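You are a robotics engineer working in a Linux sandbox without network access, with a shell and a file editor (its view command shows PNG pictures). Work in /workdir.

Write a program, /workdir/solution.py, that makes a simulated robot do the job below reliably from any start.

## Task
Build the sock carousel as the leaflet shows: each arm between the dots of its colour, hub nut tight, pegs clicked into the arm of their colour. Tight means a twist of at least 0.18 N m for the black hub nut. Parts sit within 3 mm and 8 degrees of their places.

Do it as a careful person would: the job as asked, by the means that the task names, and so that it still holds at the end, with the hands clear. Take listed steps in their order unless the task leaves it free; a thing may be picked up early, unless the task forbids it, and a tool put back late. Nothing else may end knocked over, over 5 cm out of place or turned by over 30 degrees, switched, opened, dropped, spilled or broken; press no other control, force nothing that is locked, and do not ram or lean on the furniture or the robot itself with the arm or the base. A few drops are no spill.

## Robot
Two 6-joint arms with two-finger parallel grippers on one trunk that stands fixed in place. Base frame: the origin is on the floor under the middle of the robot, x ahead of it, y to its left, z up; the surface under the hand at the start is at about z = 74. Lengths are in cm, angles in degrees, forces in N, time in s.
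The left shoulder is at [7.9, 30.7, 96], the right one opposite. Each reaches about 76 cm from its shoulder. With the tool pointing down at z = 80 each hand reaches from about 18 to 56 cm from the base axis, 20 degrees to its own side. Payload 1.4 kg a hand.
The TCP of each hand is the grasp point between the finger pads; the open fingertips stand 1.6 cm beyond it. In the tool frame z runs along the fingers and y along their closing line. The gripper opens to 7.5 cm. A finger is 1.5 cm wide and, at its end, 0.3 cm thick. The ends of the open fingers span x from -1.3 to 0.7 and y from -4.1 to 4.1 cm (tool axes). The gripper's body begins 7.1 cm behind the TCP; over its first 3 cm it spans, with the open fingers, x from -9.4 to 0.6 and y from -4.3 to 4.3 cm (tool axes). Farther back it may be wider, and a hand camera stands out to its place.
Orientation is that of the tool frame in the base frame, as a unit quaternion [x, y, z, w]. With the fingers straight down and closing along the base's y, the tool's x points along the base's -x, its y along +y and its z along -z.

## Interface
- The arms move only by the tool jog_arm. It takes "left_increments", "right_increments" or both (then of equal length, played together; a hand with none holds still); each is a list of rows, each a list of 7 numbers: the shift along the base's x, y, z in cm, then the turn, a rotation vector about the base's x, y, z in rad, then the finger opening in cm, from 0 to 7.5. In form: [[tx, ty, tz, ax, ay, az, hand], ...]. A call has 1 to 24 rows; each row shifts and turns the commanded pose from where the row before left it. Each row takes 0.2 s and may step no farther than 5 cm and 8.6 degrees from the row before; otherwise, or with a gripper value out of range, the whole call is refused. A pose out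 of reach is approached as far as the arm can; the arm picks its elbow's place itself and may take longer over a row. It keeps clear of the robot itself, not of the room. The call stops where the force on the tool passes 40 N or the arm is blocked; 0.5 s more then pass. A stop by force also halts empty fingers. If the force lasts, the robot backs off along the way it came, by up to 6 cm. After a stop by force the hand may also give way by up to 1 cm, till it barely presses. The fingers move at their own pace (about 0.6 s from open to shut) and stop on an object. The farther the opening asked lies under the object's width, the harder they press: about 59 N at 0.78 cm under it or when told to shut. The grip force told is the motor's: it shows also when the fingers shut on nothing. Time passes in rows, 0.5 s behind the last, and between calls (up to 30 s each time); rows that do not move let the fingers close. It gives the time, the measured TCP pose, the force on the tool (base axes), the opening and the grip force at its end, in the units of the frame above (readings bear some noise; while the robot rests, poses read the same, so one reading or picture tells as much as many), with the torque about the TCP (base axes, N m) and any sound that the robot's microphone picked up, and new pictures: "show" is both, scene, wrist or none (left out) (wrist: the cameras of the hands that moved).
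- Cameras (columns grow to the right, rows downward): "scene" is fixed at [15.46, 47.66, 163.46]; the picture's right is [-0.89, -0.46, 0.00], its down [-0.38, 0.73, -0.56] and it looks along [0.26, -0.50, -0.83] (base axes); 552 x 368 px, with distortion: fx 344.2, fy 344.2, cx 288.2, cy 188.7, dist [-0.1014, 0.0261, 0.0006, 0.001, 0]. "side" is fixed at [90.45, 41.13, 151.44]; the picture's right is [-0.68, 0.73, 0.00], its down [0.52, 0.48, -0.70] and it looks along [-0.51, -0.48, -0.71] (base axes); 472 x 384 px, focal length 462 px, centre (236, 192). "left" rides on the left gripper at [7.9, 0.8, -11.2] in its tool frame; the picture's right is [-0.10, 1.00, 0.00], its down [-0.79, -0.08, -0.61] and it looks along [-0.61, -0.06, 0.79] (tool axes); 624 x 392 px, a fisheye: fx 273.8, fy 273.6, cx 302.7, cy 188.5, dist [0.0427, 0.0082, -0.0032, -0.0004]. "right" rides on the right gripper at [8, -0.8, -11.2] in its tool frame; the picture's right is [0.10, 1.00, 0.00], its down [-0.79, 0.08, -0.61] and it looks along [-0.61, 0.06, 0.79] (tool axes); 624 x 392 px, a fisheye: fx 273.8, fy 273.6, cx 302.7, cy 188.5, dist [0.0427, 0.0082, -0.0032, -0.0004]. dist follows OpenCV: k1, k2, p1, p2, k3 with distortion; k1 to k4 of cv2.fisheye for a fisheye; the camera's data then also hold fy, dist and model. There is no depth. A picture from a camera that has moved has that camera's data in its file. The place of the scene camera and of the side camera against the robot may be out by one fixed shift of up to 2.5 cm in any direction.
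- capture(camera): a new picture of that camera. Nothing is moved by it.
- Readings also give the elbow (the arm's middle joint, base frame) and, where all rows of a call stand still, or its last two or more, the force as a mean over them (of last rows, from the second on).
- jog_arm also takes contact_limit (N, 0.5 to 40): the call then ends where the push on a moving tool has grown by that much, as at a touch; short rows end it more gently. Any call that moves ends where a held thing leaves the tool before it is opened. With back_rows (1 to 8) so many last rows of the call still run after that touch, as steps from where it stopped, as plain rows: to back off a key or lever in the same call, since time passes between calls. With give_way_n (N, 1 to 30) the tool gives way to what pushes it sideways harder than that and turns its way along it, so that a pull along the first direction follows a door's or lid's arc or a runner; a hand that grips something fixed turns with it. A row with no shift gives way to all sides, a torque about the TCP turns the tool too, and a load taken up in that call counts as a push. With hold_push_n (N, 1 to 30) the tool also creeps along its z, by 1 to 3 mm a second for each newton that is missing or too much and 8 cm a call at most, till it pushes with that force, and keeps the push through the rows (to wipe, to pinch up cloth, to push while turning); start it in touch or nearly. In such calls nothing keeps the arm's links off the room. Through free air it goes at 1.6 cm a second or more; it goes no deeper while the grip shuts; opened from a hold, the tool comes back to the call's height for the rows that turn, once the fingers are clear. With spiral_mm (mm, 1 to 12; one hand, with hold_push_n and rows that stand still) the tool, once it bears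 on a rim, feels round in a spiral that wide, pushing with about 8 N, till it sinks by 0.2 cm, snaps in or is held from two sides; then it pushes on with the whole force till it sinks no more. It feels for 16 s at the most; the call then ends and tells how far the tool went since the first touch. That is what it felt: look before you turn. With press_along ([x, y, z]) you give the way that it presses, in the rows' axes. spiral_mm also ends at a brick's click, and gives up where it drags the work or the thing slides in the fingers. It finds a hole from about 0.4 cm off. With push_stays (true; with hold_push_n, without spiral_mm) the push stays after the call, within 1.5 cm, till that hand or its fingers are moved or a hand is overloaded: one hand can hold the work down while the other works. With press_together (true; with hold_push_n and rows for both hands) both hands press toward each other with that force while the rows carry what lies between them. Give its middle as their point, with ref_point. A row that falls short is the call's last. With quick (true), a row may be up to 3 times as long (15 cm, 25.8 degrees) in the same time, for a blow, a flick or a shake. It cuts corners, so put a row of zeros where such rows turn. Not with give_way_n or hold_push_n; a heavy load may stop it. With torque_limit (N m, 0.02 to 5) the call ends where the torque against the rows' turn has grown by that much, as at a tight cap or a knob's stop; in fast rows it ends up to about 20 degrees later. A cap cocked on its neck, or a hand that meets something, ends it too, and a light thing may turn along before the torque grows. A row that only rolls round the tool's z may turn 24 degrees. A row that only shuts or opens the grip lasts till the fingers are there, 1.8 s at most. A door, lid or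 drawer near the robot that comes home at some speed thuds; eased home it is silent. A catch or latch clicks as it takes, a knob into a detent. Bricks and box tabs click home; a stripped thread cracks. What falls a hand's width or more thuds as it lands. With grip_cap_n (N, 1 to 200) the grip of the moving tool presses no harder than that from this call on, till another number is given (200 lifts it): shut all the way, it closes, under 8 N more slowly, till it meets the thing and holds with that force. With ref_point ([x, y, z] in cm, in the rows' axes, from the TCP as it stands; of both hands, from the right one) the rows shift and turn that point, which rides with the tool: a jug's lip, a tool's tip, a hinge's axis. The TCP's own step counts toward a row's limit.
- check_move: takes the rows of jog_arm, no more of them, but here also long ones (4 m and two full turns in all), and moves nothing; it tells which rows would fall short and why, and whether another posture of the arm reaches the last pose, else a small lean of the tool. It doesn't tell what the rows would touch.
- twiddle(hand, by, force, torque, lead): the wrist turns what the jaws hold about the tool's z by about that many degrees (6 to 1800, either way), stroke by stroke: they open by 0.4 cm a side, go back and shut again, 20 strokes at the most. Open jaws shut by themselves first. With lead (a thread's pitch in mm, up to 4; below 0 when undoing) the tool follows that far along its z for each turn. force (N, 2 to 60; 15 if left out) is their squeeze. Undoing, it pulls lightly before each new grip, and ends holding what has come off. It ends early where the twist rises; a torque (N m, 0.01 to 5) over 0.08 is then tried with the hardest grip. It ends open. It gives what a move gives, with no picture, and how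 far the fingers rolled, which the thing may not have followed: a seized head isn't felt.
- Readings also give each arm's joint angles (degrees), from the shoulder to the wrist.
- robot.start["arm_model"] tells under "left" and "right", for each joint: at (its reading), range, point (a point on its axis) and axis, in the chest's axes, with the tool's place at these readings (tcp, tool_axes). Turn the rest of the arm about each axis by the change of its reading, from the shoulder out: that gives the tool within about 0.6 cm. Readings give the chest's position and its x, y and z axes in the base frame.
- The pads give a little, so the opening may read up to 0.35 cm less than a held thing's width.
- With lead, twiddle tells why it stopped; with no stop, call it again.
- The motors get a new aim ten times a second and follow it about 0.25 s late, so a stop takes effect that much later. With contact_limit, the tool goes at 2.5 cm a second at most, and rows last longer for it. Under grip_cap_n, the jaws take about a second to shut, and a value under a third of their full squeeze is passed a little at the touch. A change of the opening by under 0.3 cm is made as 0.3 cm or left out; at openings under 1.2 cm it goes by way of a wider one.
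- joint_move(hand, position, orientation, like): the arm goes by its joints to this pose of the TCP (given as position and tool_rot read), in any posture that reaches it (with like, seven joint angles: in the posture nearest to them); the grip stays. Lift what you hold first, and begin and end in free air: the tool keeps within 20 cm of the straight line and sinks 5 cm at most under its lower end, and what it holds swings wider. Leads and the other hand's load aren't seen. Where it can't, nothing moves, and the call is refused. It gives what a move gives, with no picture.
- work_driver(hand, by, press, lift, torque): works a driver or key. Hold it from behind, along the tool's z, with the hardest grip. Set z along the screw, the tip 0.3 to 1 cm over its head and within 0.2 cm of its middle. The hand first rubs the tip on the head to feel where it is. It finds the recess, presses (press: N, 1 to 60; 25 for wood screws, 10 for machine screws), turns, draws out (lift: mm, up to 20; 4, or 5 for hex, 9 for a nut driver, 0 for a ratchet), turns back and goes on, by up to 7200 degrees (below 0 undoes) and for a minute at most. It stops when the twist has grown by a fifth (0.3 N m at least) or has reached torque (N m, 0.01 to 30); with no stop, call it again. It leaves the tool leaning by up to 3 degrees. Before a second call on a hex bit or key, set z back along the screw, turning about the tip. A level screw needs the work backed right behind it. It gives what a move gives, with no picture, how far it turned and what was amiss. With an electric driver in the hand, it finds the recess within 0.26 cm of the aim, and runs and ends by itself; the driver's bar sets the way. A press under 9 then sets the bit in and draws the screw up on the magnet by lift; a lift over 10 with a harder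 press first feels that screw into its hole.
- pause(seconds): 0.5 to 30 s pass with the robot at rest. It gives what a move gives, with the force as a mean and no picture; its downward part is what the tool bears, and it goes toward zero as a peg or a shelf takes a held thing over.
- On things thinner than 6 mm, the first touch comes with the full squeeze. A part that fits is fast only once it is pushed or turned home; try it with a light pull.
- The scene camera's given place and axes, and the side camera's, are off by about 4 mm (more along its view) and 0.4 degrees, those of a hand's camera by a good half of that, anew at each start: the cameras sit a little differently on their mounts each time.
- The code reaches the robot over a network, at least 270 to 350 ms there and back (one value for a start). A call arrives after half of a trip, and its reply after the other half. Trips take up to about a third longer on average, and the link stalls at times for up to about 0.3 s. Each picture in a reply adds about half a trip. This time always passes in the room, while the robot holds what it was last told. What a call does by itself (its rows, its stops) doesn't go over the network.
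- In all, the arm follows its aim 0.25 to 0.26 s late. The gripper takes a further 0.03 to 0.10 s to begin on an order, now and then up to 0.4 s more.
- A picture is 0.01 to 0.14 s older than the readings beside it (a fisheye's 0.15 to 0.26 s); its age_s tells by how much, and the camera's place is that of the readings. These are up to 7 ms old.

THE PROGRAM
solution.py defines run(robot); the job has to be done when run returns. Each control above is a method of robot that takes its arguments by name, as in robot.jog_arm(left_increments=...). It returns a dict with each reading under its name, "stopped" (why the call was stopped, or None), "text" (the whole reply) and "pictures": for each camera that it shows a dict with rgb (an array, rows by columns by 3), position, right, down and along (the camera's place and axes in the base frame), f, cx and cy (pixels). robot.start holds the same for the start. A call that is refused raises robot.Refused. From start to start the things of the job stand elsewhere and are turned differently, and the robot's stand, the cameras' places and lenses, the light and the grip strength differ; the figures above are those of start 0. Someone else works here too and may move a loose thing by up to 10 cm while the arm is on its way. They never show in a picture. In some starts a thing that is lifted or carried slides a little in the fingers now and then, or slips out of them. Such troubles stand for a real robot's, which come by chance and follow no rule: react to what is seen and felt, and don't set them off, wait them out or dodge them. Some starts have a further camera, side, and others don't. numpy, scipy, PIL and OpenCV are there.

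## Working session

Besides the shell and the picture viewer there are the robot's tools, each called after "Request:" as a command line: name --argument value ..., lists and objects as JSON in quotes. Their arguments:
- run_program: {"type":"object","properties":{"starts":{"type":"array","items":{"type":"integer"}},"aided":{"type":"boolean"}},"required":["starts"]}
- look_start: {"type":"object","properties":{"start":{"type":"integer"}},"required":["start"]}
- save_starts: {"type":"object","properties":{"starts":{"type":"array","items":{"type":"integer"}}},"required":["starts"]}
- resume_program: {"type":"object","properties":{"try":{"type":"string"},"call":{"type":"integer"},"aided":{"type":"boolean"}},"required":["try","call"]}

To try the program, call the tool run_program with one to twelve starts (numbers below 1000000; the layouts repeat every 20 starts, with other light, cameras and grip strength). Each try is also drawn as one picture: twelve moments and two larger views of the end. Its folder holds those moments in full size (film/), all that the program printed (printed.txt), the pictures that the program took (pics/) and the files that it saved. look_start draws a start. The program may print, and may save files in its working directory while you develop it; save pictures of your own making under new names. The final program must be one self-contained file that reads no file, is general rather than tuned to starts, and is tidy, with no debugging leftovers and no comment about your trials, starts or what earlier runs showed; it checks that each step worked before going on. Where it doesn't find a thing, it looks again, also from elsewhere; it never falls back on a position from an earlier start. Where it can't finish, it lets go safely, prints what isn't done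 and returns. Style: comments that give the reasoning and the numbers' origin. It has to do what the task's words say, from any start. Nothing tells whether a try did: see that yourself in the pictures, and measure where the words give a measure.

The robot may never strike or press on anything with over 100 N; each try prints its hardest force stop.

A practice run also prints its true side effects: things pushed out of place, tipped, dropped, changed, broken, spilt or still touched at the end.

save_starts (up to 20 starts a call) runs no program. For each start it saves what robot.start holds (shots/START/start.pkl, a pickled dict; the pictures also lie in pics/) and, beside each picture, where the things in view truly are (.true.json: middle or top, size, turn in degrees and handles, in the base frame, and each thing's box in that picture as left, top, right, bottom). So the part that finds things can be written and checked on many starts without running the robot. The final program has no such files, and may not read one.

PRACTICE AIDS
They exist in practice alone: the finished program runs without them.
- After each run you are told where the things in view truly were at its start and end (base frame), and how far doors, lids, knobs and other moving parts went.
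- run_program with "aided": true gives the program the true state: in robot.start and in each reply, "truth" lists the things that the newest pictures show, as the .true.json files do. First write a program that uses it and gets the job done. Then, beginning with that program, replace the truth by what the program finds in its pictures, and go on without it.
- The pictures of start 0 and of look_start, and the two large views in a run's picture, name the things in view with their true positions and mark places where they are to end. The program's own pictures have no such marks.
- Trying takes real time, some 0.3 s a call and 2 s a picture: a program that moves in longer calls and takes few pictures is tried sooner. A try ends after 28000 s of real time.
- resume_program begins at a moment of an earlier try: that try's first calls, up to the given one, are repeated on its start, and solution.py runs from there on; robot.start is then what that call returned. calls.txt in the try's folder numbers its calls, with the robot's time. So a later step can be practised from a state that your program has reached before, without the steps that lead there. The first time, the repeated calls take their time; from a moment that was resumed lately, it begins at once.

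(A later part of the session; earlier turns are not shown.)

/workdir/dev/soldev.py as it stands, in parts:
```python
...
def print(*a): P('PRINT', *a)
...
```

Request:
run_program --starts '[212,213,214,215,216,217,218,219,220,221,222,223]'

```text
start 212: the program ran to its end; ended at 1579 s after 707 calls; force stops 0; side effects: none; picture: runs/036_start212/film.png
truly, at the start (base frame, cm): red carousel arm middle [27.5, -31.0, 75.6], turned -90.0 degrees; orange carousel arm middle [27.5, 19.0, 75.6], turned -90.0 degrees; yellow carousel arm middle [32.1, -30.3, 75.6], turned -76.0 degrees; green carousel arm middle [37.6, 17.3, 75.6], turned -111.0 degrees; blue carousel arm middle [37.5, -31.0, 75.6], turned -90.0 degrees; purple carousel arm middle [32.5, 19.0, 75.6], turned -90.0 degrees; red swivel peg middle [50.0, 14.5, 78.7], turned 0.0 degrees; red swivel peg middle [44.0, -36.9, 78.7], turned 0.0 degrees; orange swivel peg middle [44.0, 19.7, 78.7], turned 0.0 degrees; orange swivel peg middle [44.0, -26.5, 78.7], turned 0.0 degrees; yellow swivel peg middle [50.0, -36.9, 78.7], turned 0.0 degrees; yellow swivel peg middle [50.0, 19.7, 78.7], turned 0.0 degrees; green swivel peg middle [50.0, -26.5, 78.7], turned 0.0 degrees; green swivel peg middle [44.0, 24.9, 78.7], turned 0.0 degrees; blue swivel peg middle [44.0, -31.7, 78.7], turned 0.0 degrees; blue swivel peg middle [44.0, 14.5, 78.7], turned 0.0 degrees
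truly, at the end (base frame, cm): red carousel arm middle [38.4, -13.8, 76.4], turned -94.0 degrees; orange carousel arm middle [45.6, -10.3, 76.4], turned 147.0 degrees; yellow carousel arm middle [46.1, -2.4, 76.4], turned 27.0 degrees; green carousel arm middle [39.5, 2.0, 76.4], turned -94.0 degrees; blue carousel arm middle [32.3, -1.5, 76.4], turned 146.0 degrees; purple carousel arm middle [31.9, -9.4, 76.4], turned -154.0 degrees; red swivel peg middle [38.6, -11.3, 79.8], turned -92.0 degrees; red swivel peg middle [38.2, -16.3, 79.8], turned 86.0 degrees; orange swivel peg middle [43.5, -8.9, 79.8], turned -34.0 degrees; orange swivel peg middle [47.7, -11.7, 79.8], turned -32.0 degrees; yellow swivel peg middle [43.8, -3.5, 79.8], turned 28.0 degrees; yellow swivel peg middle [48.3, -1.2, 79.8], turned 27.0 degrees; green swivel peg middle [39.3, -0.5, 79.8], turned 86.0 degrees; green swivel peg middle [39.7, 4.5, 79.8], turned -92.0 degrees; blue swivel peg middle [34.4, -2.9, 79.8], turned -33.0 degrees; blue swivel peg middle [30.3, -0.1, 79.8], turned -36.0 degrees
The carousel is built.

start 213: the program ran to its end; ended at 1610 s after 741 calls; force stops 0; side effects: none; picture: runs/036_start213/film.png
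truly, at the start (base frame, cm): red carousel arm middle [32.5, -31.0, 75.6], turned -90.0 degrees; orange carousel arm middle [32.5, 19.0, 75.6], turned -90.0 degrees; yellow carousel arm middle [37.5, -31.0, 75.6], turned -90.0 degrees; green carousel arm middle [42.5, 19.0, 75.6], turned -90.0 degrees; blue carousel arm middle [42.5, -31.0, 75.6], turned -90.0 degrees; purple carousel arm middle [37.5, 19.0, 75.6], turned -90.0 degrees; red swivel peg middle [55.0, 14.5, 78.7], turned 0.0 degrees; red swivel peg middle [49.0, -36.9, 78.7], turned 0.0 degrees; orange swivel peg middle [49.0, 19.7, 78.7], turned 0.0 degrees; orange swivel peg middle [49.0, -26.5, 78.7], turned 0.0 degrees; yellow swivel peg middle [55.0, -36.9, 78.7], turned 0.0 degrees; yellow swivel peg middle [55.0, 19.7, 78.7], turned 0.0 degrees; green swivel peg middle [55.0, -26.5, 78.7], turned 0.0 degrees; green swivel peg middle [49.0, 24.9, 78.7], turned 0.0 degrees; blue swivel peg middle [49.0, -31.7, 78.7], turned 0.0 degrees; blue swivel peg middle [49.0, 14.5, 78.7], turned 0.0 degrees
truly, at the end (base frame, cm): red carousel arm middle [43.5, -14.2, 76.4], turned 88.0 degrees; orange carousel arm middle [50.5, -10.4, 76.4], turned 149.0 degrees; yellow carousel arm middle [50.7, -2.5, 76.4], turned 29.0 degrees; green carousel arm middle [44.0, 1.6, 76.4], turned -92.0 degrees; blue carousel arm middle [37.1, -2.2, 76.4], turned -32.0 degrees; purple carousel arm middle [36.8, -10.1, 76.4], turned -151.0 degrees; red swivel peg middle [43.6, -11.7, 79.8], turned -91.0 degrees; red swivel peg middle [43.4, -16.7, 79.8], turned 88.0 degrees; orange swivel peg middle [48.4, -9.2, 79.8], turned -32.0 degrees; orange swivel peg middle [52.7, -11.7, 79.8], turned -30.0 degrees; yellow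 swivel peg middle [48.5, -3.7, 79.8], turned 29.0 degrees; yellow swivel peg middle [52.9, -1.3, 79.8], turned 29.0 degrees; green swivel peg middle [43.9, -0.9, 79.8], turned 88.0 degrees; green swivel peg middle [44.0, 4.1, 79.8], turned -91.0 degrees; blue swivel peg middle [39.2, -3.5, 79.8], turned -30.0 degrees; blue swivel peg middle [34.9, -0.9, 79.8], turned -32.0 degrees
The carousel is built.

start 214: the program ran to its end; ended at 1549 s after 703 calls; force stops 0; side effects: none; picture: runs/036_start214/film.png
truly, at the start (base frame, cm): red carousel arm middle [27.5, -31.0, 75.6], turned -90.0 degrees; orange carousel arm middle [27.5, 19.0, 75.6], turned -90.0 degrees; yellow carousel arm middle [32.5, -31.0, 75.6], turned -90.0 degrees; green carousel arm middle [37.5, 19.0, 75.6], turned -90.0 degrees; blue carousel arm middle [37.5, -31.0, 75.6], turned -90.0 degrees; purple carousel arm middle [30.6, 18.1, 75.6], turned -90.0 degrees; red swivel peg middle [50.0, 14.5, 78.7], turned 0.0 degrees; red swivel peg middle [44.0, -36.9, 78.7], turned 0.0 degrees; orange swivel peg middle [44.0, 19.7, 78.7], turned 0.0 degrees; orange swivel peg middle [44.0, -26.5, 78.7], turned 0.0 degrees; yellow swivel peg middle [50.0, -36.9, 78.7], turned 0.0 degrees; yellow swivel peg middle [50.0, 19.7, 78.7], turned 0.0 degrees; green swivel peg middle [50.0, -26.5, 78.7], turned 0.0 degrees; green swivel peg middle [44.0, 24.9, 78.7], turned 0.0 degrees; blue swivel peg middle [44.0, -31.7, 78.7], turned 0.0 degrees; blue swivel peg middle [44.0, 14.5, 78.7], turned 0.0 degrees
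truly, at the end (base frame, cm): red carousel arm middle [39.1, -13.8, 76.4], turned 90.0 degrees; orange carousel arm middle [46.0, -9.8, 76.4], turned 151.0 degrees; yellow carousel arm middle [45.9, -1.9, 76.4], turned 31.0 degrees; green carousel arm middle [39.1, 2.0, 76.4], turned -90.0 degrees; blue carousel arm middle [32.2, -2.0, 76.4], turned -30.0 degrees; purple carousel arm middle [32.3, -9.9, 76.4], turned 31.0 degrees; red swivel peg middle [39.1, -11.3, 79.8], turned -90.0 degrees; red swivel peg middle [39.1, -16.3, 79.8], turned 91.0 degrees; orange swivel peg middle [43.8, -8.6, 79.8], turned -30.0 degrees; orange swivel peg middle [48.2, -11.0, 79.8], turned -28.0 degrees; yellow swivel peg middle [43.7, -3.2, 79.8], turned 31.0 degrees; yellow swivel peg middle [48.0, -0.6, 79.8], turned 31.0 degrees; green swivel peg middle [39.1, -0.5, 79.8], turned 89.0 degrees; green swivel peg middle [39.1, 4.5, 79.8], turned -88.0 degrees; blue swivel peg middle [34.4, -3.2, 79.8], turned -29.0 degrees; blue swivel peg middle [30.1, -0.7, 79.8], turned -31.0 degrees
The carousel is built.

start 215: the program ran to its end; ended at 1643 s after 736 calls; force stops 1, the hardest at 40 N; side effects: none; picture: runs/036_start215/film.png
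truly, at the start (base frame, cm): red carousel arm middle [27.5, -31.0, 75.6], turned -90.0 degrees; orange carousel arm middle [27.5, 19.0, 75.6], turned -90.0 degrees; yellow carousel arm middle [32.5, -31.0, 75.6], turned -90.0 degrees; green carousel arm middle [37.5, 19.0, 75.6], turned -90.0 degrees; blue carousel arm middle [37.5, -31.0, 75.6], turned -90.0 degrees; purple carousel arm middle [32.5, 19.0, 75.6], turned -90.0 degrees; red swivel peg middle [50.0, 14.5, 78.7], turned 0.0 degrees; red swivel peg middle [44.0, -36.9, 78.7], turned 0.0 degrees; orange swivel peg middle [44.0, 19.7, 78.7], turned 0.0 degrees; orange swivel peg middle [44.0, -26.5, 78.7], turned 0.0 degrees; yellow swivel peg middle [50.0, -36.9, 78.7], turned 0.0 degrees; yellow swivel peg middle [50.0, 19.7, 78.7], turned 0.0 degrees; green swivel peg middle [50.0, -26.5, 78.7], turned 0.0 degrees; green swivel peg middle [44.0, 24.9, 78.7], turned 0.0 degrees; blue swivel peg middle [44.0, -31.7, 78.7], turned 0.0 degrees; blue swivel peg middle [44.0, 14.5, 78.7], turned 0.0 degrees
truly, at the end (base frame, cm): red carousel arm middle [38.9, -13.5, 76.4], turned 89.0 degrees; orange carousel arm middle [45.8, -9.7, 76.4], turned 149.0 degrees; yellow carousel arm middle [45.9, -1.8, 76.4], turned 29.0 degrees; green carousel arm middle [39.2, 2.3, 76.4], turned -91.0 degrees; blue carousel arm middle [32.2, -1.6, 76.4], turned -31.0 degrees; purple carousel arm middle [32.1, -9.5, 76.4], turned 29.0 degrees; red swivel peg middle [38.9, -11.0, 79.8], turned -89.0 degrees; red swivel peg middle [38.8, -16.0, 79.8], turned 88.0 degrees; orange swivel peg middle [43.6, -8.4, 79.8], turned -31.0 degrees; orange swivel peg middle [47.9, -11.0, 79.8], turned -30.0 degrees; yellow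 swivel peg middle [43.7, -3.0, 79.8], turned 29.0 degrees; yellow swivel peg middle [48.1, -0.6, 79.8], turned 29.0 degrees; green swivel peg middle [39.1, -0.2, 79.8], turned 88.0 degrees; green swivel peg middle [39.2, 4.8, 79.8], turned -90.0 degrees; blue swivel peg middle [30.1, -0.3, 79.8], turned -29.0 degrees; blue swivel peg middle [34.4, -2.8, 79.8], turned -32.0 degrees
the right hand was stopped: stopped in row 4 (right hand): the force on the tool passed its limit at 40 N (the readings are from after the stop); the commanded pose is now the measured one
The carousel is built.

start 216: the program ran to its end; ended at 1665 s after 726 calls; force stops 0; side effects: none; picture: runs/036_start216/film.png
truly, at the start (base frame, cm): red carousel arm middle [37.5, -21.0, 75.6], turned -90.0 degrees; orange carousel arm middle [37.5, 29.0, 75.6], turned -90.0 degrees; yellow carousel arm middle [42.5, -21.0, 75.6], turned -90.0 degrees; green carousel arm middle [47.5, 29.0, 75.6], turned -90.0 degrees; blue carousel arm middle [47.5, -21.0, 75.6], turned -90.0 degrees; purple carousel arm middle [42.5, 29.0, 75.6], turned -90.0 degrees; red swivel peg middle [60.0, 24.5, 78.7], turned 0.0 degrees; red swivel peg middle [54.0, -26.9, 78.7], turned 0.0 degrees; orange swivel peg middle [54.0, 29.7, 78.7], turned 0.0 degrees; orange swivel peg middle [54.0, -16.5, 78.7], turned 0.0 degrees; yellow swivel peg middle [60.0, -26.9, 78.7], turned 0.0 degrees; yellow swivel peg middle [60.0, 29.7, 78.7], turned 0.0 degrees; green swivel peg middle [60.0, -16.5, 78.7], turned 0.0 degrees; green swivel peg middle [54.0, 34.9, 78.7], turned 0.0 degrees; blue swivel peg middle [54.0, -21.7, 78.7], turned 0.0 degrees; blue swivel peg middle [54.0, 24.5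, 78.7], turned 0.0 degrees
truly, at the end (base frame, cm): red carousel arm middle [46.7, -2.9, 76.4], turned -94.0 degrees; orange carousel arm middle [53.8, 0.6, 76.4], turned -34.0 degrees; yellow carousel arm middle [54.2, 8.6, 76.4], turned -154.0 degrees; green carousel arm middle [47.7, 12.9, 76.4], turned 86.0 degrees; blue carousel arm middle [40.6, 9.4, 76.4], turned -33.0 degrees; purple carousel arm middle [40.2, 1.5, 76.4], turned 27.0 degrees; red swivel peg middle [46.8, -0.4, 79.8], turned -94.0 degrees; red swivel peg middle [46.5, -5.4, 79.8], turned 86.0 degrees; orange swivel peg middle [51.7, 2.0, 79.8], turned -34.0 degrees; orange swivel peg middle [55.9, -0.8, 79.8], turned -35.0 degrees; yellow swivel peg middle [52.0, 7.4, 79.8], turned 27.0 degrees; yellow swivel peg middle [56.5, 9.7, 79.8], turned 26.0 degrees; green swivel peg middle [47.5, 10.4, 79.8], turned 87.0 degrees; green swivel peg middle [47.8, 15.4, 79.8], turned -93.0 degrees; blue swivel peg middle [38.5, 10.7, 79.8], turned 146.0 degrees; blue swivel peg middle [42.7, 8.0, 79.8], turned -33.0 degrees
the green arm is not where it was
the green arm is not where it was
The carousel is built.

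start 217: the program ran to its end; ended at 1676 s after 747 calls; force stops 0; side effects: none; picture: runs/036_start217/film.png
truly, at the start (base frame, cm): red carousel arm middle [27.5, -31.0, 75.6], turned -90.0 degrees; orange carousel arm middle [27.5, 19.0, 75.6], turned -90.0 degrees; yellow carousel arm middle [32.5, -31.0, 75.6], turned -90.0 degrees; green carousel arm middle [37.3, 17.4, 75.6], turned -73.0 degrees; blue carousel arm middle [37.5, -31.0, 75.6], turned -90.0 degrees; purple carousel arm middle [32.5, 19.0, 75.6], turned -90.0 degrees; red swivel peg middle [50.0, 14.5, 78.7], turned 0.0 degrees; red swivel peg middle [44.0, -36.9, 78.7], turned 0.0 degrees; orange swivel peg middle [44.0, 19.7, 78.7], turned 0.0 degrees; orange swivel peg middle [44.0, -26.5, 78.7], turned 0.0 degrees; yellow swivel peg middle [50.0, -36.9, 78.7], turned 0.0 degrees; yellow swivel peg middle [50.0, 19.7, 78.7], turned 0.0 degrees; green swivel peg middle [50.0, -26.5, 78.7], turned 0.0 degrees; green swivel peg middle [44.0, 24.9, 78.7], turned 0.0 degrees; blue swivel peg middle [44.0, -31.7, 78.7], turned 0.0 degrees; blue swivel peg middle [44.0, 14.5, 78.7], turned 0.0 degrees
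truly, at the end (base frame, cm): red carousel arm middle [38.5, -14.1, 76.4], turned -90.0 degrees; orange carousel arm middle [45.3, -10.2, 76.4], turned 150.0 degrees; yellow carousel arm middle [45.3, -2.2, 76.4], turned 30.0 degrees; green carousel arm middle [38.5, 1.7, 76.4], turned -90.0 degrees; blue carousel arm middle [31.6, -2.2, 76.4], turned -30.0 degrees; purple carousel arm middle [31.6, -10.1, 76.4], turned 30.0 degrees; red swivel peg middle [38.5, -11.6, 79.8], turned -89.0 degrees; red swivel peg middle [38.5, -16.6, 79.8], turned 88.0 degrees; orange swivel peg middle [43.2, -8.9, 79.8], turned -31.0 degrees; orange swivel peg middle [47.5, -11.4, 79.8], turned 149.0 degrees; yellow swivel peg middle [43.2, -3.5, 79.8], turned 30.0 degrees; yellow swivel peg middle [47.5, -1.0, 79.8], turned 30.0 degrees; green swivel peg middle [38.5, -0.8, 79.8], turned 89.0 degrees; green swivel peg middle [38.5, 4.2, 79.8], turned -89.0 degrees; blue swivel peg middle [33.8, -3.4, 79.8], turned -29.0 degrees; blue swivel peg middle [29.5, -0.9, 79.8], turned -31.0 degrees
The carousel is built.

start 218: the program ran to its end; ended at 1813 s after 784 calls; force stops 0; side effects: none; picture: runs/036_start218/film.png
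truly, at the start (base frame, cm): red carousel arm middle [37.5, -21.0, 75.6], turned -90.0 degrees; orange carousel arm middle [37.5, 29.0, 75.6], turned -90.0 degrees; yellow carousel arm middle [42.5, -21.0, 75.6], turned -90.0 degrees; green carousel arm middle [47.5, 29.0, 75.6], turned -90.0 degrees; blue carousel arm middle [47.5, -21.0, 75.6], turned -90.0 degrees; purple carousel arm middle [42.5, 29.0, 75.6], turned -90.0 degrees; red swivel peg middle [60.0, 24.5, 78.7], turned 0.0 degrees; red swivel peg middle [54.0, -26.9, 78.7], turned 0.0 degrees; orange swivel peg middle [54.0, 29.7, 78.7], turned 0.0 degrees; orange swivel peg middle [54.0, -16.5, 78.7], turned 0.0 degrees; yellow swivel peg middle [60.0, -26.9, 78.7], turned 0.0 degrees; yellow swivel peg middle [60.0, 29.7, 78.7], turned 0.0 degrees; green swivel peg middle [60.0, -16.5, 78.7], turned 0.0 degrees; green swivel peg middle [54.0, 34.9, 78.7], turned 0.0 degrees; blue swivel peg middle [54.0, -21.7, 78.7], turned 0.0 degrees; blue swivel peg middle [54.0, 24.5, 78.7], turned 0.0 degrees
truly, at the end (base frame, cm): red carousel arm middle [47.6, -2.8, 76.4], turned -96.0 degrees; orange carousel arm middle [54.9, 0.3, 76.4], turned -36.0 degrees; yellow carousel arm middle [55.6, 8.3, 76.4], turned -156.0 degrees; green carousel arm middle [49.2, 12.9, 76.4], turned -96.0 degrees; blue carousel arm middle [42.1, 9.7, 76.4], turned -36.0 degrees; purple carousel arm middle [41.3, 1.7, 76.4], turned 24.0 degrees; red swivel peg middle [47.9, -0.4, 79.8], turned -95.0 degrees; red swivel peg middle [47.4, -5.3, 79.8], turned 84.0 degrees; orange swivel peg middle [52.9, 1.8, 79.8], turned -36.0 degrees; orange swivel peg middle [56.9, -1.1, 79.8], turned -36.0 degrees; yellow swivel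 peg middle [53.3, 7.3, 79.8], turned 25.0 degrees; yellow swivel peg middle [57.9, 9.3, 79.8], turned 24.0 degrees; green swivel peg middle [49.0, 10.4, 79.8], turned 85.0 degrees; green swivel peg middle [49.5, 15.4, 79.8], turned -95.0 degrees; blue swivel peg middle [40.0, 11.1, 79.8], turned 144.0 degrees; blue swivel peg middle [44.1, 8.2, 79.8], turned -36.0 degrees
the blue arm is not where it was
The carousel is built.

start 219: the program ran to its end; ended at 1669 s after 778 calls; force stops 0; side effects: none; picture: runs/036_start219/film.png
truly, at the start (base frame, cm): red carousel arm middle [37.5, -36.0, 75.6], turned -90.0 degrees; orange carousel arm middle [37.5, 14.0, 75.6], turned -90.0 degrees; yellow carousel arm middle [42.5, -36.0, 75.6], turned -90.0 degrees; green carousel arm middle [47.5, 14.0, 75.6], turned -90.0 degrees; blue carousel arm middle [47.5, -36.0, 75.6], turned -90.0 degrees; purple carousel arm middle [42.5, 14.0, 75.6], turned -90.0 degrees; red swivel peg middle [60.0, 9.5, 78.7], turned 0.0 degrees; red swivel peg middle [54.0, -41.9, 78.7], turned 0.0 degrees; orange swivel peg middle [54.0, 14.7, 78.7], turned 0.0 degrees; orange swivel peg middle [54.0, -31.5, 78.7], turned 0.0 degrees; yellow swivel peg middle [60.0, -41.9, 78.7], turned 0.0 degrees; yellow swivel peg middle [60.0, 14.7, 78.7], turned 0.0 degrees; green swivel peg middle [60.0, -31.5, 78.7], turned 0.0 degrees; green swivel peg middle [54.0, 19.9, 78.7], turned 0.0 degrees; blue swivel peg middle [54.0, -36.7, 78.7], turned 0.0 degrees; blue swivel peg middle [54.0, 9.5, 78.7], turned 0.0 degrees
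truly, at the end (base frame, cm): red carousel arm middle [46.7, -20.2, 76.4], turned 86.0 degrees; orange carousel arm middle [53.8, -16.6, 76.4], turned 147.0 degrees; yellow carousel arm middle [54.2, -8.7, 76.4], turned 27.0 degrees; green carousel arm middle [47.6, -4.4, 76.4], turned -93.0 degrees; blue carousel arm middle [40.6, -8.0, 76.4], turned -33.0 degrees; purple carousel arm middle [40.1, -15.8, 76.4], turned -153.0 degrees; red swivel peg middle [46.9, -17.7, 79.8], turned -93.0 degrees; red swivel peg middle [46.5, -22.7, 79.8], turned 86.0 degrees; orange swivel peg middle [51.7, -15.3, 79.8], turned -34.0 degrees; orange swivel peg middle [55.9, -18.0, 79.8], turned -32.0 degrees; yellow swivel peg middle [56.4, -7.6, 79.8], turned 27.0 degrees; yellow swivel peg middle [52.0, -9.8, 79.8], turned 27.0 degrees; green swivel peg middle [47.5, -6.9, 79.8], turned 86.0 degrees; green swivel peg middle [47.8, -1.9, 79.8], turned -92.0 degrees; blue swivel peg middle [42.7, -9.4, 79.8], turned -32.0 degrees; blue swivel peg middle [38.5, -6.7, 79.8], turned -33.0 degrees
The carousel is built.

start 220: the program ran to its end; ended at 1801 s after 791 calls; force stops 0; side effects: none; picture: runs/036_start220/film.png
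truly, at the start (base frame, cm): red carousel arm middle [32.5, -36.0, 75.6], turned -90.0 degrees; orange carousel arm middle [32.5, 14.0, 75.6], turned -90.0 degrees; yellow carousel arm middle [37.5, -36.0, 75.6], turned -90.0 degrees; green carousel arm middle [42.5, 14.0, 75.6], turned -90.0 degrees; blue carousel arm middle [42.5, -36.0, 75.6], turned -90.0 degrees; purple carousel arm middle [37.5, 14.0, 75.6], turned -90.0 degrees; red swivel peg middle [55.0, 9.5, 78.7], turned 0.0 degrees; red swivel peg middle [49.0, -41.9, 78.7], turned 0.0 degrees; orange swivel peg middle [49.0, 14.7, 78.7], turned 0.0 degrees; orange swivel peg middle [49.0, -31.5, 78.7], turned 0.0 degrees; yellow swivel peg middle [55.0, -41.9, 78.7], turned 0.0 degrees; yellow swivel peg middle [55.0, 14.7, 78.7], turned 0.0 degrees; green swivel peg middle [55.0, -31.5, 78.7], turned 0.0 degrees; green swivel peg middle [49.0, 19.9, 78.7], turned 0.0 degrees; blue swivel peg middle [49.0, -36.7, 78.7], turned 0.0 degrees; blue swivel peg middle [49.0, 9.5, 78.7], turned 0.0 degrees
truly, at the end (base frame, cm): red carousel arm middle [43.4, -19.2, 76.4], turned 84.0 degrees; orange carousel arm middle [50.6, -16.0, 76.4], turned 144.0 degrees; yellow carousel arm middle [51.5, -8.2, 76.4], turned 24.0 degrees; green carousel arm middle [45.1, -3.5, 76.4], turned -96.0 degrees; blue carousel arm middle [37.9, -6.7, 76.4], turned -36.0 degrees; purple carousel arm middle [37.0, -14.6, 76.4], turned -156.0 degrees; red swivel peg middle [43.6, -16.8, 79.8], turned -94.0 degrees; red swivel peg middle [43.1, -21.7, 79.8], turned 83.0 degrees; orange swivel peg middle [48.6, -14.6, 79.8], turned -37.0 degrees; orange swivel peg middle [52.6, -17.5, 79.8], turned -35.0 degrees; yellow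 swivel peg middle [49.2, -9.2, 79.8], turned 25.0 degrees; yellow swivel peg middle [53.8, -7.1, 79.8], turned 24.0 degrees; green swivel peg middle [44.8, -6.0, 79.8], turned 83.0 degrees; green swivel peg middle [45.4, -1.1, 79.8], turned -96.0 degrees; blue swivel peg middle [39.9, -8.2, 79.8], turned -36.0 degrees; blue swivel peg middle [35.9, -5.2, 79.8], turned -38.0 degrees
the purple arm is not between the fingers
the purple arm is not where it was
The carousel is built.

start 221: the program ran to its end; ended at 1702 s after 758 calls; force stops 0; side effects: none; picture: runs/036_start221/film.png
truly, at the start (base frame, cm): red carousel arm middle [32.5, -36.0, 75.6], turned -90.0 degrees; orange carousel arm middle [32.5, 14.0, 75.6], turned -90.0 degrees; yellow carousel arm middle [37.5, -36.0, 75.6], turned -90.0 degrees; green carousel arm middle [42.5, 14.0, 75.6], turned -90.0 degrees; blue carousel arm middle [42.5, -36.0, 75.6], turned -90.0 degrees; purple carousel arm middle [37.5, 14.0, 75.6], turned -90.0 degrees; red swivel peg middle [55.0, 9.5, 78.7], turned 0.0 degrees; red swivel peg middle [49.0, -41.9, 78.7], turned 0.0 degrees; orange swivel peg middle [49.0, 14.7, 78.7], turned 0.0 degrees; orange swivel peg middle [49.0, -31.5, 78.7], turned 0.0 degrees; yellow swivel peg middle [55.0, -41.9, 78.7], turned 0.0 degrees; yellow swivel peg middle [55.0, 14.7, 78.7], turned 0.0 degrees; green swivel peg middle [55.0, -31.5, 78.7], turned 0.0 degrees; green swivel peg middle [49.0, 19.9, 78.7], turned 0.0 degrees; blue swivel peg middle [49.0, -36.7, 78.7], turned 0.0 degrees; blue swivel peg middle [49.0, 9.5, 78.7], turned 0.0 degrees
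truly, at the end (base frame, cm): red carousel arm middle [44.5, -19.6, 76.4], turned 90.0 degrees; orange carousel arm middle [51.4, -15.5, 76.4], turned 151.0 degrees; yellow carousel arm middle [51.4, -7.6, 76.4], turned 31.0 degrees; green carousel arm middle [44.4, -3.7, 76.4], turned -89.0 degrees; blue carousel arm middle [37.6, -7.7, 76.4], turned -30.0 degrees; purple carousel arm middle [37.7, -15.6, 76.4], turned -150.0 degrees; red swivel peg middle [44.5, -17.1, 79.8], turned -90.0 degrees; red swivel peg middle [44.5, -22.1, 79.8], turned 90.0 degrees; orange swivel peg middle [49.2, -14.3, 79.8], turned -30.0 degrees; orange swivel peg middle [53.6, -16.8, 79.8], turned -29.0 degrees; yellow swivel peg middle [49.2, -8.9, 79.8], turned 31.0 degrees; yellow swivel peg middle [53.5, -6.3, 79.8], turned 31.0 degrees; green swivel peg middle [44.5, -6.2, 79.8], turned 90.0 degrees; green swivel peg middle [44.4, -1.2, 79.8], turned -88.0 degrees; blue swivel peg middle [39.8, -9.0, 79.8], turned -28.0 degrees; blue swivel peg middle [35.4, -6.5, 79.8], turned -31.0 degrees
The carousel is built.

start 222: the program ran to its end; ended at 1567 s after 716 calls; force stops 0; side effects: none; picture: runs/036_start222/film.png
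truly, at the start (base frame, cm): red carousel arm middle [37.5, -26.0, 75.6], turned -90.0 degrees; orange carousel arm middle [37.5, 24.0, 75.6], turned -90.0 degrees; yellow carousel arm middle [42.5, -26.0, 75.6], turned -90.0 degrees; green carousel arm middle [47.5, 24.0, 75.6], turned -90.0 degrees; blue carousel arm middle [47.5, -26.0, 75.6], turned -90.0 degrees; purple carousel arm middle [42.5, 24.0, 75.6], turned -90.0 degrees; red swivel peg middle [60.0, 19.5, 78.7], turned 0.0 degrees; red swivel peg middle [54.0, -31.9, 78.7], turned 0.0 degrees; orange swivel peg middle [54.0, 24.7, 78.7], turned 0.0 degrees; orange swivel peg middle [54.0, -21.5, 78.7], turned 0.0 degrees; yellow swivel peg middle [60.0, -31.9, 78.7], turned 0.0 degrees; yellow swivel peg middle [60.0, 24.7, 78.7], turned 0.0 degrees; green swivel peg middle [60.0, -21.5, 78.7], turned 0.0 degrees; green swivel peg middle [54.0, 29.9, 78.7], turned 0.0 degrees; blue swivel peg middle [54.0, -26.7, 78.7], turned 0.0 degrees; blue swivel peg middle [54.0, 19.5, 78.7], turned 0.0 degrees
truly, at the end (base frame, cm): red carousel arm middle [47.5, -9.1, 76.4], turned -90.0 degrees; orange carousel arm middle [54.4, -5.2, 76.4], turned -30.0 degrees; yellow carousel arm middle [54.4, 2.8, 76.4], turned -150.0 degrees; green carousel arm middle [47.5, 6.7, 76.4], turned -90.0 degrees; blue carousel arm middle [40.7, 2.7, 76.4], turned 150.0 degrees; purple carousel arm middle [40.7, -5.2, 76.4], turned 30.0 degrees; red swivel peg middle [47.5, -6.6, 79.8], turned -90.0 degrees; red swivel peg middle [47.5, -11.6, 79.8], turned 89.0 degrees; orange swivel peg middle [52.2, -4.0, 79.8], turned -31.0 degrees; orange swivel peg middle [56.6, -6.5, 79.8], turned -25.0 degrees; yellow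 swivel peg middle [52.2, 1.5, 79.8], turned 31.0 degrees; yellow swivel peg middle [56.5, 4.0, 79.8], turned 30.0 degrees; green swivel peg middle [47.5, 4.2, 79.8], turned 90.0 degrees; green swivel peg middle [47.5, 9.2, 79.8], turned -89.0 degrees; blue swivel peg middle [38.5, 4.0, 79.8], turned -29.0 degrees; blue swivel peg middle [42.9, 1.5, 79.8], turned -31.0 degrees
The carousel is built.

start 223: the program ran to its end; ended at 1593 s after 716 calls; force stops 0; side effects: none; picture: runs/036_start223/film.png
truly, at the start (base frame, cm): red carousel arm middle [27.5, -31.0, 75.6], turned -90.0 degrees; orange carousel arm middle [27.5, 19.0, 75.6], turned -90.0 degrees; yellow carousel arm middle [32.5, -31.0, 75.6], turned -90.0 degrees; green carousel arm middle [37.9, 17.9, 75.6], turned 83.0 degrees; blue carousel arm middle [37.5, -31.0, 75.6], turned -90.0 degrees; purple carousel arm middle [32.5, 19.0, 75.6], turned -90.0 degrees; red swivel peg middle [50.0, 14.5, 78.7], turned 0.0 degrees; red swivel peg middle [44.0, -36.9, 78.7], turned 0.0 degrees; orange swivel peg middle [44.0, 19.7, 78.7], turned 0.0 degrees; orange swivel peg middle [44.0, -26.5, 78.7], turned 0.0 degrees; yellow swivel peg middle [50.0, -36.9, 78.7], turned 0.0 degrees; yellow swivel peg middle [50.0, 19.7, 78.7], turned 0.0 degrees; green swivel peg middle [50.0, -26.5, 78.7], turned 0.0 degrees; green swivel peg middle [44.0, 24.9, 78.7], turned 0.0 degrees; blue swivel peg middle [44.0, -31.7, 78.7], turned 0.0 degrees; blue swivel peg middle [44.0, 14.5, 78.7], turned 0.0 degrees
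truly, at the end (base frame, cm): red carousel arm middle [38.5, -14.5, 76.4], turned -92.0 degrees; orange carousel arm middle [45.5, -10.7, 76.4], turned 149.0 degrees; yellow carousel arm middle [45.7, -2.8, 76.4], turned -151.0 degrees; green carousel arm middle [38.9, 1.3, 76.4], turned 88.0 degrees; blue carousel arm middle [32.0, -2.5, 76.4], turned 149.0 degrees; purple carousel arm middle [31.8, -10.4, 76.4], turned 29.0 degrees; red swivel peg middle [38.6, -12.0, 79.8], turned -91.0 degrees; red swivel peg middle [38.4, -17.0, 79.8], turned 88.0 degrees; orange swivel peg middle [43.3, -9.4, 79.8], turned -32.0 degrees; orange swivel peg middle [47.6, -12.0, 79.8], turned -31.0 degrees; yellow swivel peg middle [43.5, -4.0, 79.8], turned 30.0 degrees; yellow swivel peg middle [47.9, -1.6, 79.8], turned 29.0 degrees; green swivel peg middle [38.8, -1.2, 79.8], turned 88.0 degrees; green swivel peg middle [38.9, 3.8, 79.8], turned -90.0 degrees; blue swivel peg middle [29.9, -1.2, 79.8], turned 149.0 degrees; blue swivel peg middle [34.1, -3.8, 79.8], turned -32.0 degrees
the orange arm is not where it was
The carousel is built.
```

```bash
cd /workdir; cmp solution.py dev/sol.py && echo same; ls runs/036_start212 runs/036_start212/film; ls runs/036_start212/pics | tail -4; head -c 900 runs/036_start212/calls.txt; python - <<'P'
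from PIL import Image
import glob
for f in sorted(glob.glob('/workdir/runs/036_start212/film/*.png')): print(f, Image.open(f).size)
print(Image.open('/workdir/runs/036_start212/film.png').size)
P
```

```text
same
runs/036_start212:
calls.txt
film
film.png
pics
printed.txt
solution.py

runs/036_start212/film:
00_0s.png
01_42s.png
02_101s.png
03_150s.png
04_252s.png
05_353s.png
06_558s.png
07_769s.png
08_948s.png
09_1116s.png
10_1372s.png
11_1579s.png
755_right.json
755_right.png
766_right.json
766_right.png
1 3.0 s jog_arm
2 6.3 s jog_arm
3 6.6 s capture
4 13.0 s jog_arm
5 13.4 s capture
6 17.2 s jog_arm
7 17.5 s capture
8 21.3 s jog_arm
9 27.0 s jog_arm
10 27.4 s capture
11 31.9 s jog_arm
12 32.4 s capture
13 35.8 s jog_arm
14 36.2 s capture
15 42.5 s jog_arm
16 46.1 s jog_arm
17 46.5 s capture
18 50.5 s jog_arm
19 50.8 s capture
20 54.8 s jog_arm
21 55.3 s capture
22 57.9 s jog_arm
23 59.3 s jog_arm
24 59.6 s capture
25 61.6 s jog_arm
26 65.1 s jog_arm
27 65.5 s capture
28 69.5 s jog_arm
29 69.8 s capture
30 73.8 s jog_arm
31 77.5 s jog_arm
32 77.8 s capture
33 81.8 s jog_arm
34 82.2 s capture
35 86.3 s jog_arm
36 86.7 s capture
37 89.1 s jog_arm
38 89.4 s capture
39 90.8 s jog_arm
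40 92.3 s jog_arm
41 94.2 s jog_arm
42 94.5 s capture
43 100.7 s jog_arm
44 104.6 s jog_arm
45 110.3 s jog_arm
46 113.9 s jog_arm
47 114.3 s capture
48 118.4 s jog_arm
49 118.8 s capture
50 122.8 s jog_arm
51 1/workdir/runs/036_start212/film/00_0s.png (640, 400)
/workdir/runs/036_start212/film/01_42s.png (640, 400)
/workdir/runs/036_start212/film/02_101s.png (640, 400)
/workdir/runs/036_start212/film/03_150s.png (640, 400)
/workdir/runs/036_start212/film/04_252s.png (640, 400)
/workdir/runs/036_start212/film/05_353s.png (640, 400)
/workdir/runs/036_start212/film/06_558s.png (640, 400)
/workdir/runs/036_start212/film/07_769s.png (640, 400)
/workdir/runs/036_start212/film/08_948s.png (640, 400)
/workdir/runs/036_start212/film/09_1116s.png (640, 400)
/workdir/runs/036_start212/film/10_1372s.png (640, 400)
/workdir/runs/036_start212/film/11_1579s.png (640, 400)
(1280, 1000)
```

View /workdir/runs/036_start220/film.png

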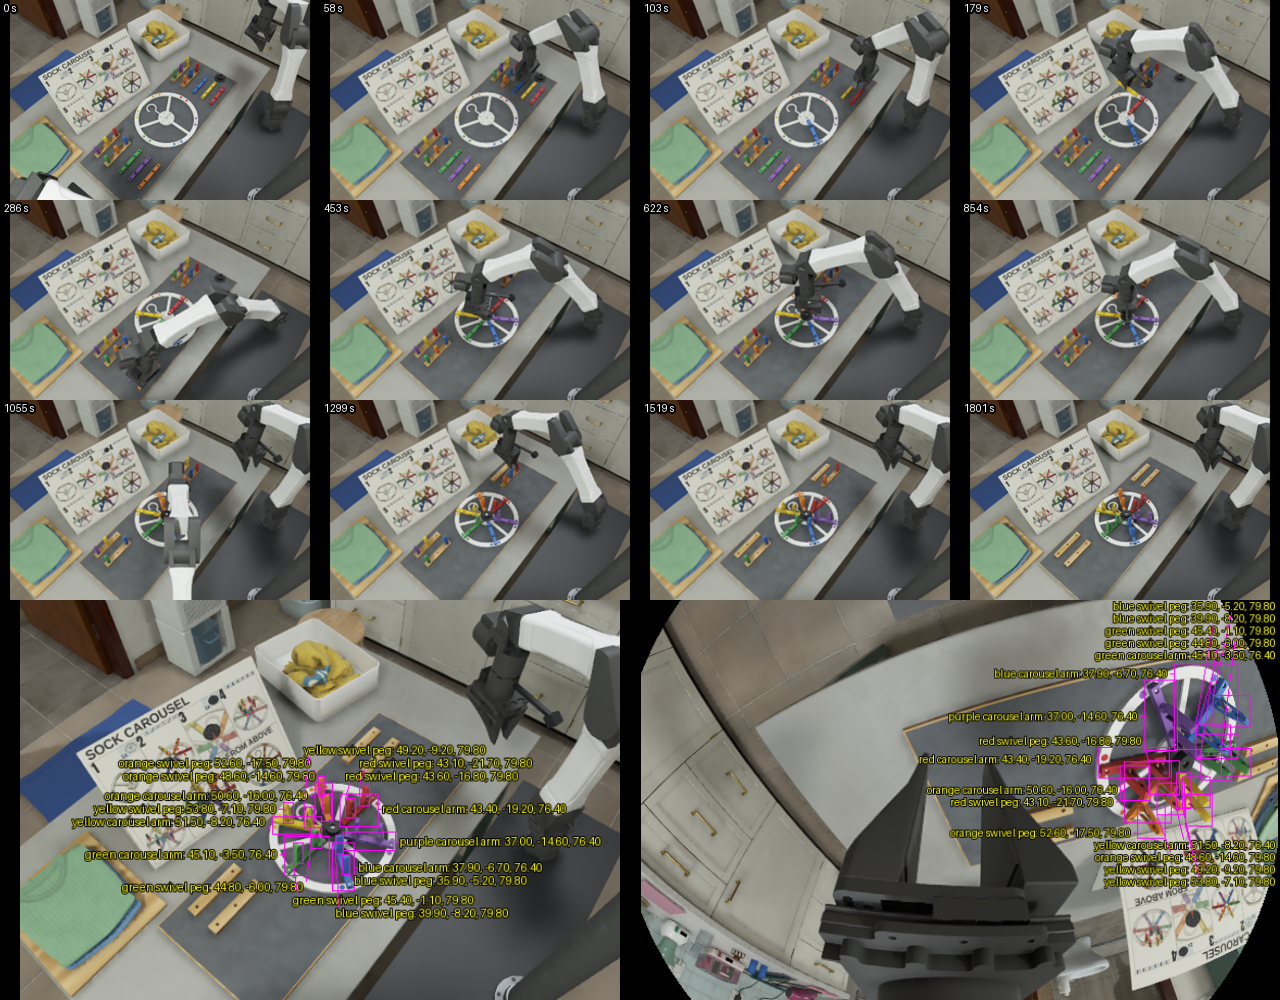

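```bash
cd /workdir; python - <<'P'
from PIL import Image, ImageDraw
import glob, numpy as np, cv2
W=Image.new('RGB',(4*400,3*340))
H=Image.new('RGB',(3*560,4*340))
for i,s in enumerate(range(212,224)):
    d=f'runs/036_start{s}'
    fs=sorted(glob.glob(d+'/film/*.png'))
    a=np.asarray(Image.open(fs[0]).convert('RGB')).astype(int); im=Image.open(fs[-1]).convert('RGB'); b=np.asarray(im).astype(int)
    sat=lambda x:x.max(-1)-x.min(-1)
    m=((sat(b)-sat(a))>50).astype(np.float32)
    m=cv2.blur(m,(90,90)); y,x=np.unravel_index(m.argmax(),m.shape)
    c=im.crop((x-100,y-85,x+100,y+85)).resize((400,340),Image.LANCZOS); ImageDraw.Draw(c).text((4,4),str(s),fill='yellow')
    W.paste(c,(i%4*400,i//4*340))
    ps=sorted(glob.glob(d+'/pics/*.png'),key=lambda p:int(p.split('/')[-1].split('_')[0]))
    c=Image.open(ps[-1]).convert('RGB').crop((30,0,590,340)); ImageDraw.Draw(c).text((4,4),f'{s} {ps[-1].split("/")[-1]}',fill='yellow')
    H.paste(c,(i%3*560,i//3*340))
W.save('/tmp/end036.png'); H.save('/tmp/hand036.png')
P
```

```text
(no output)
```

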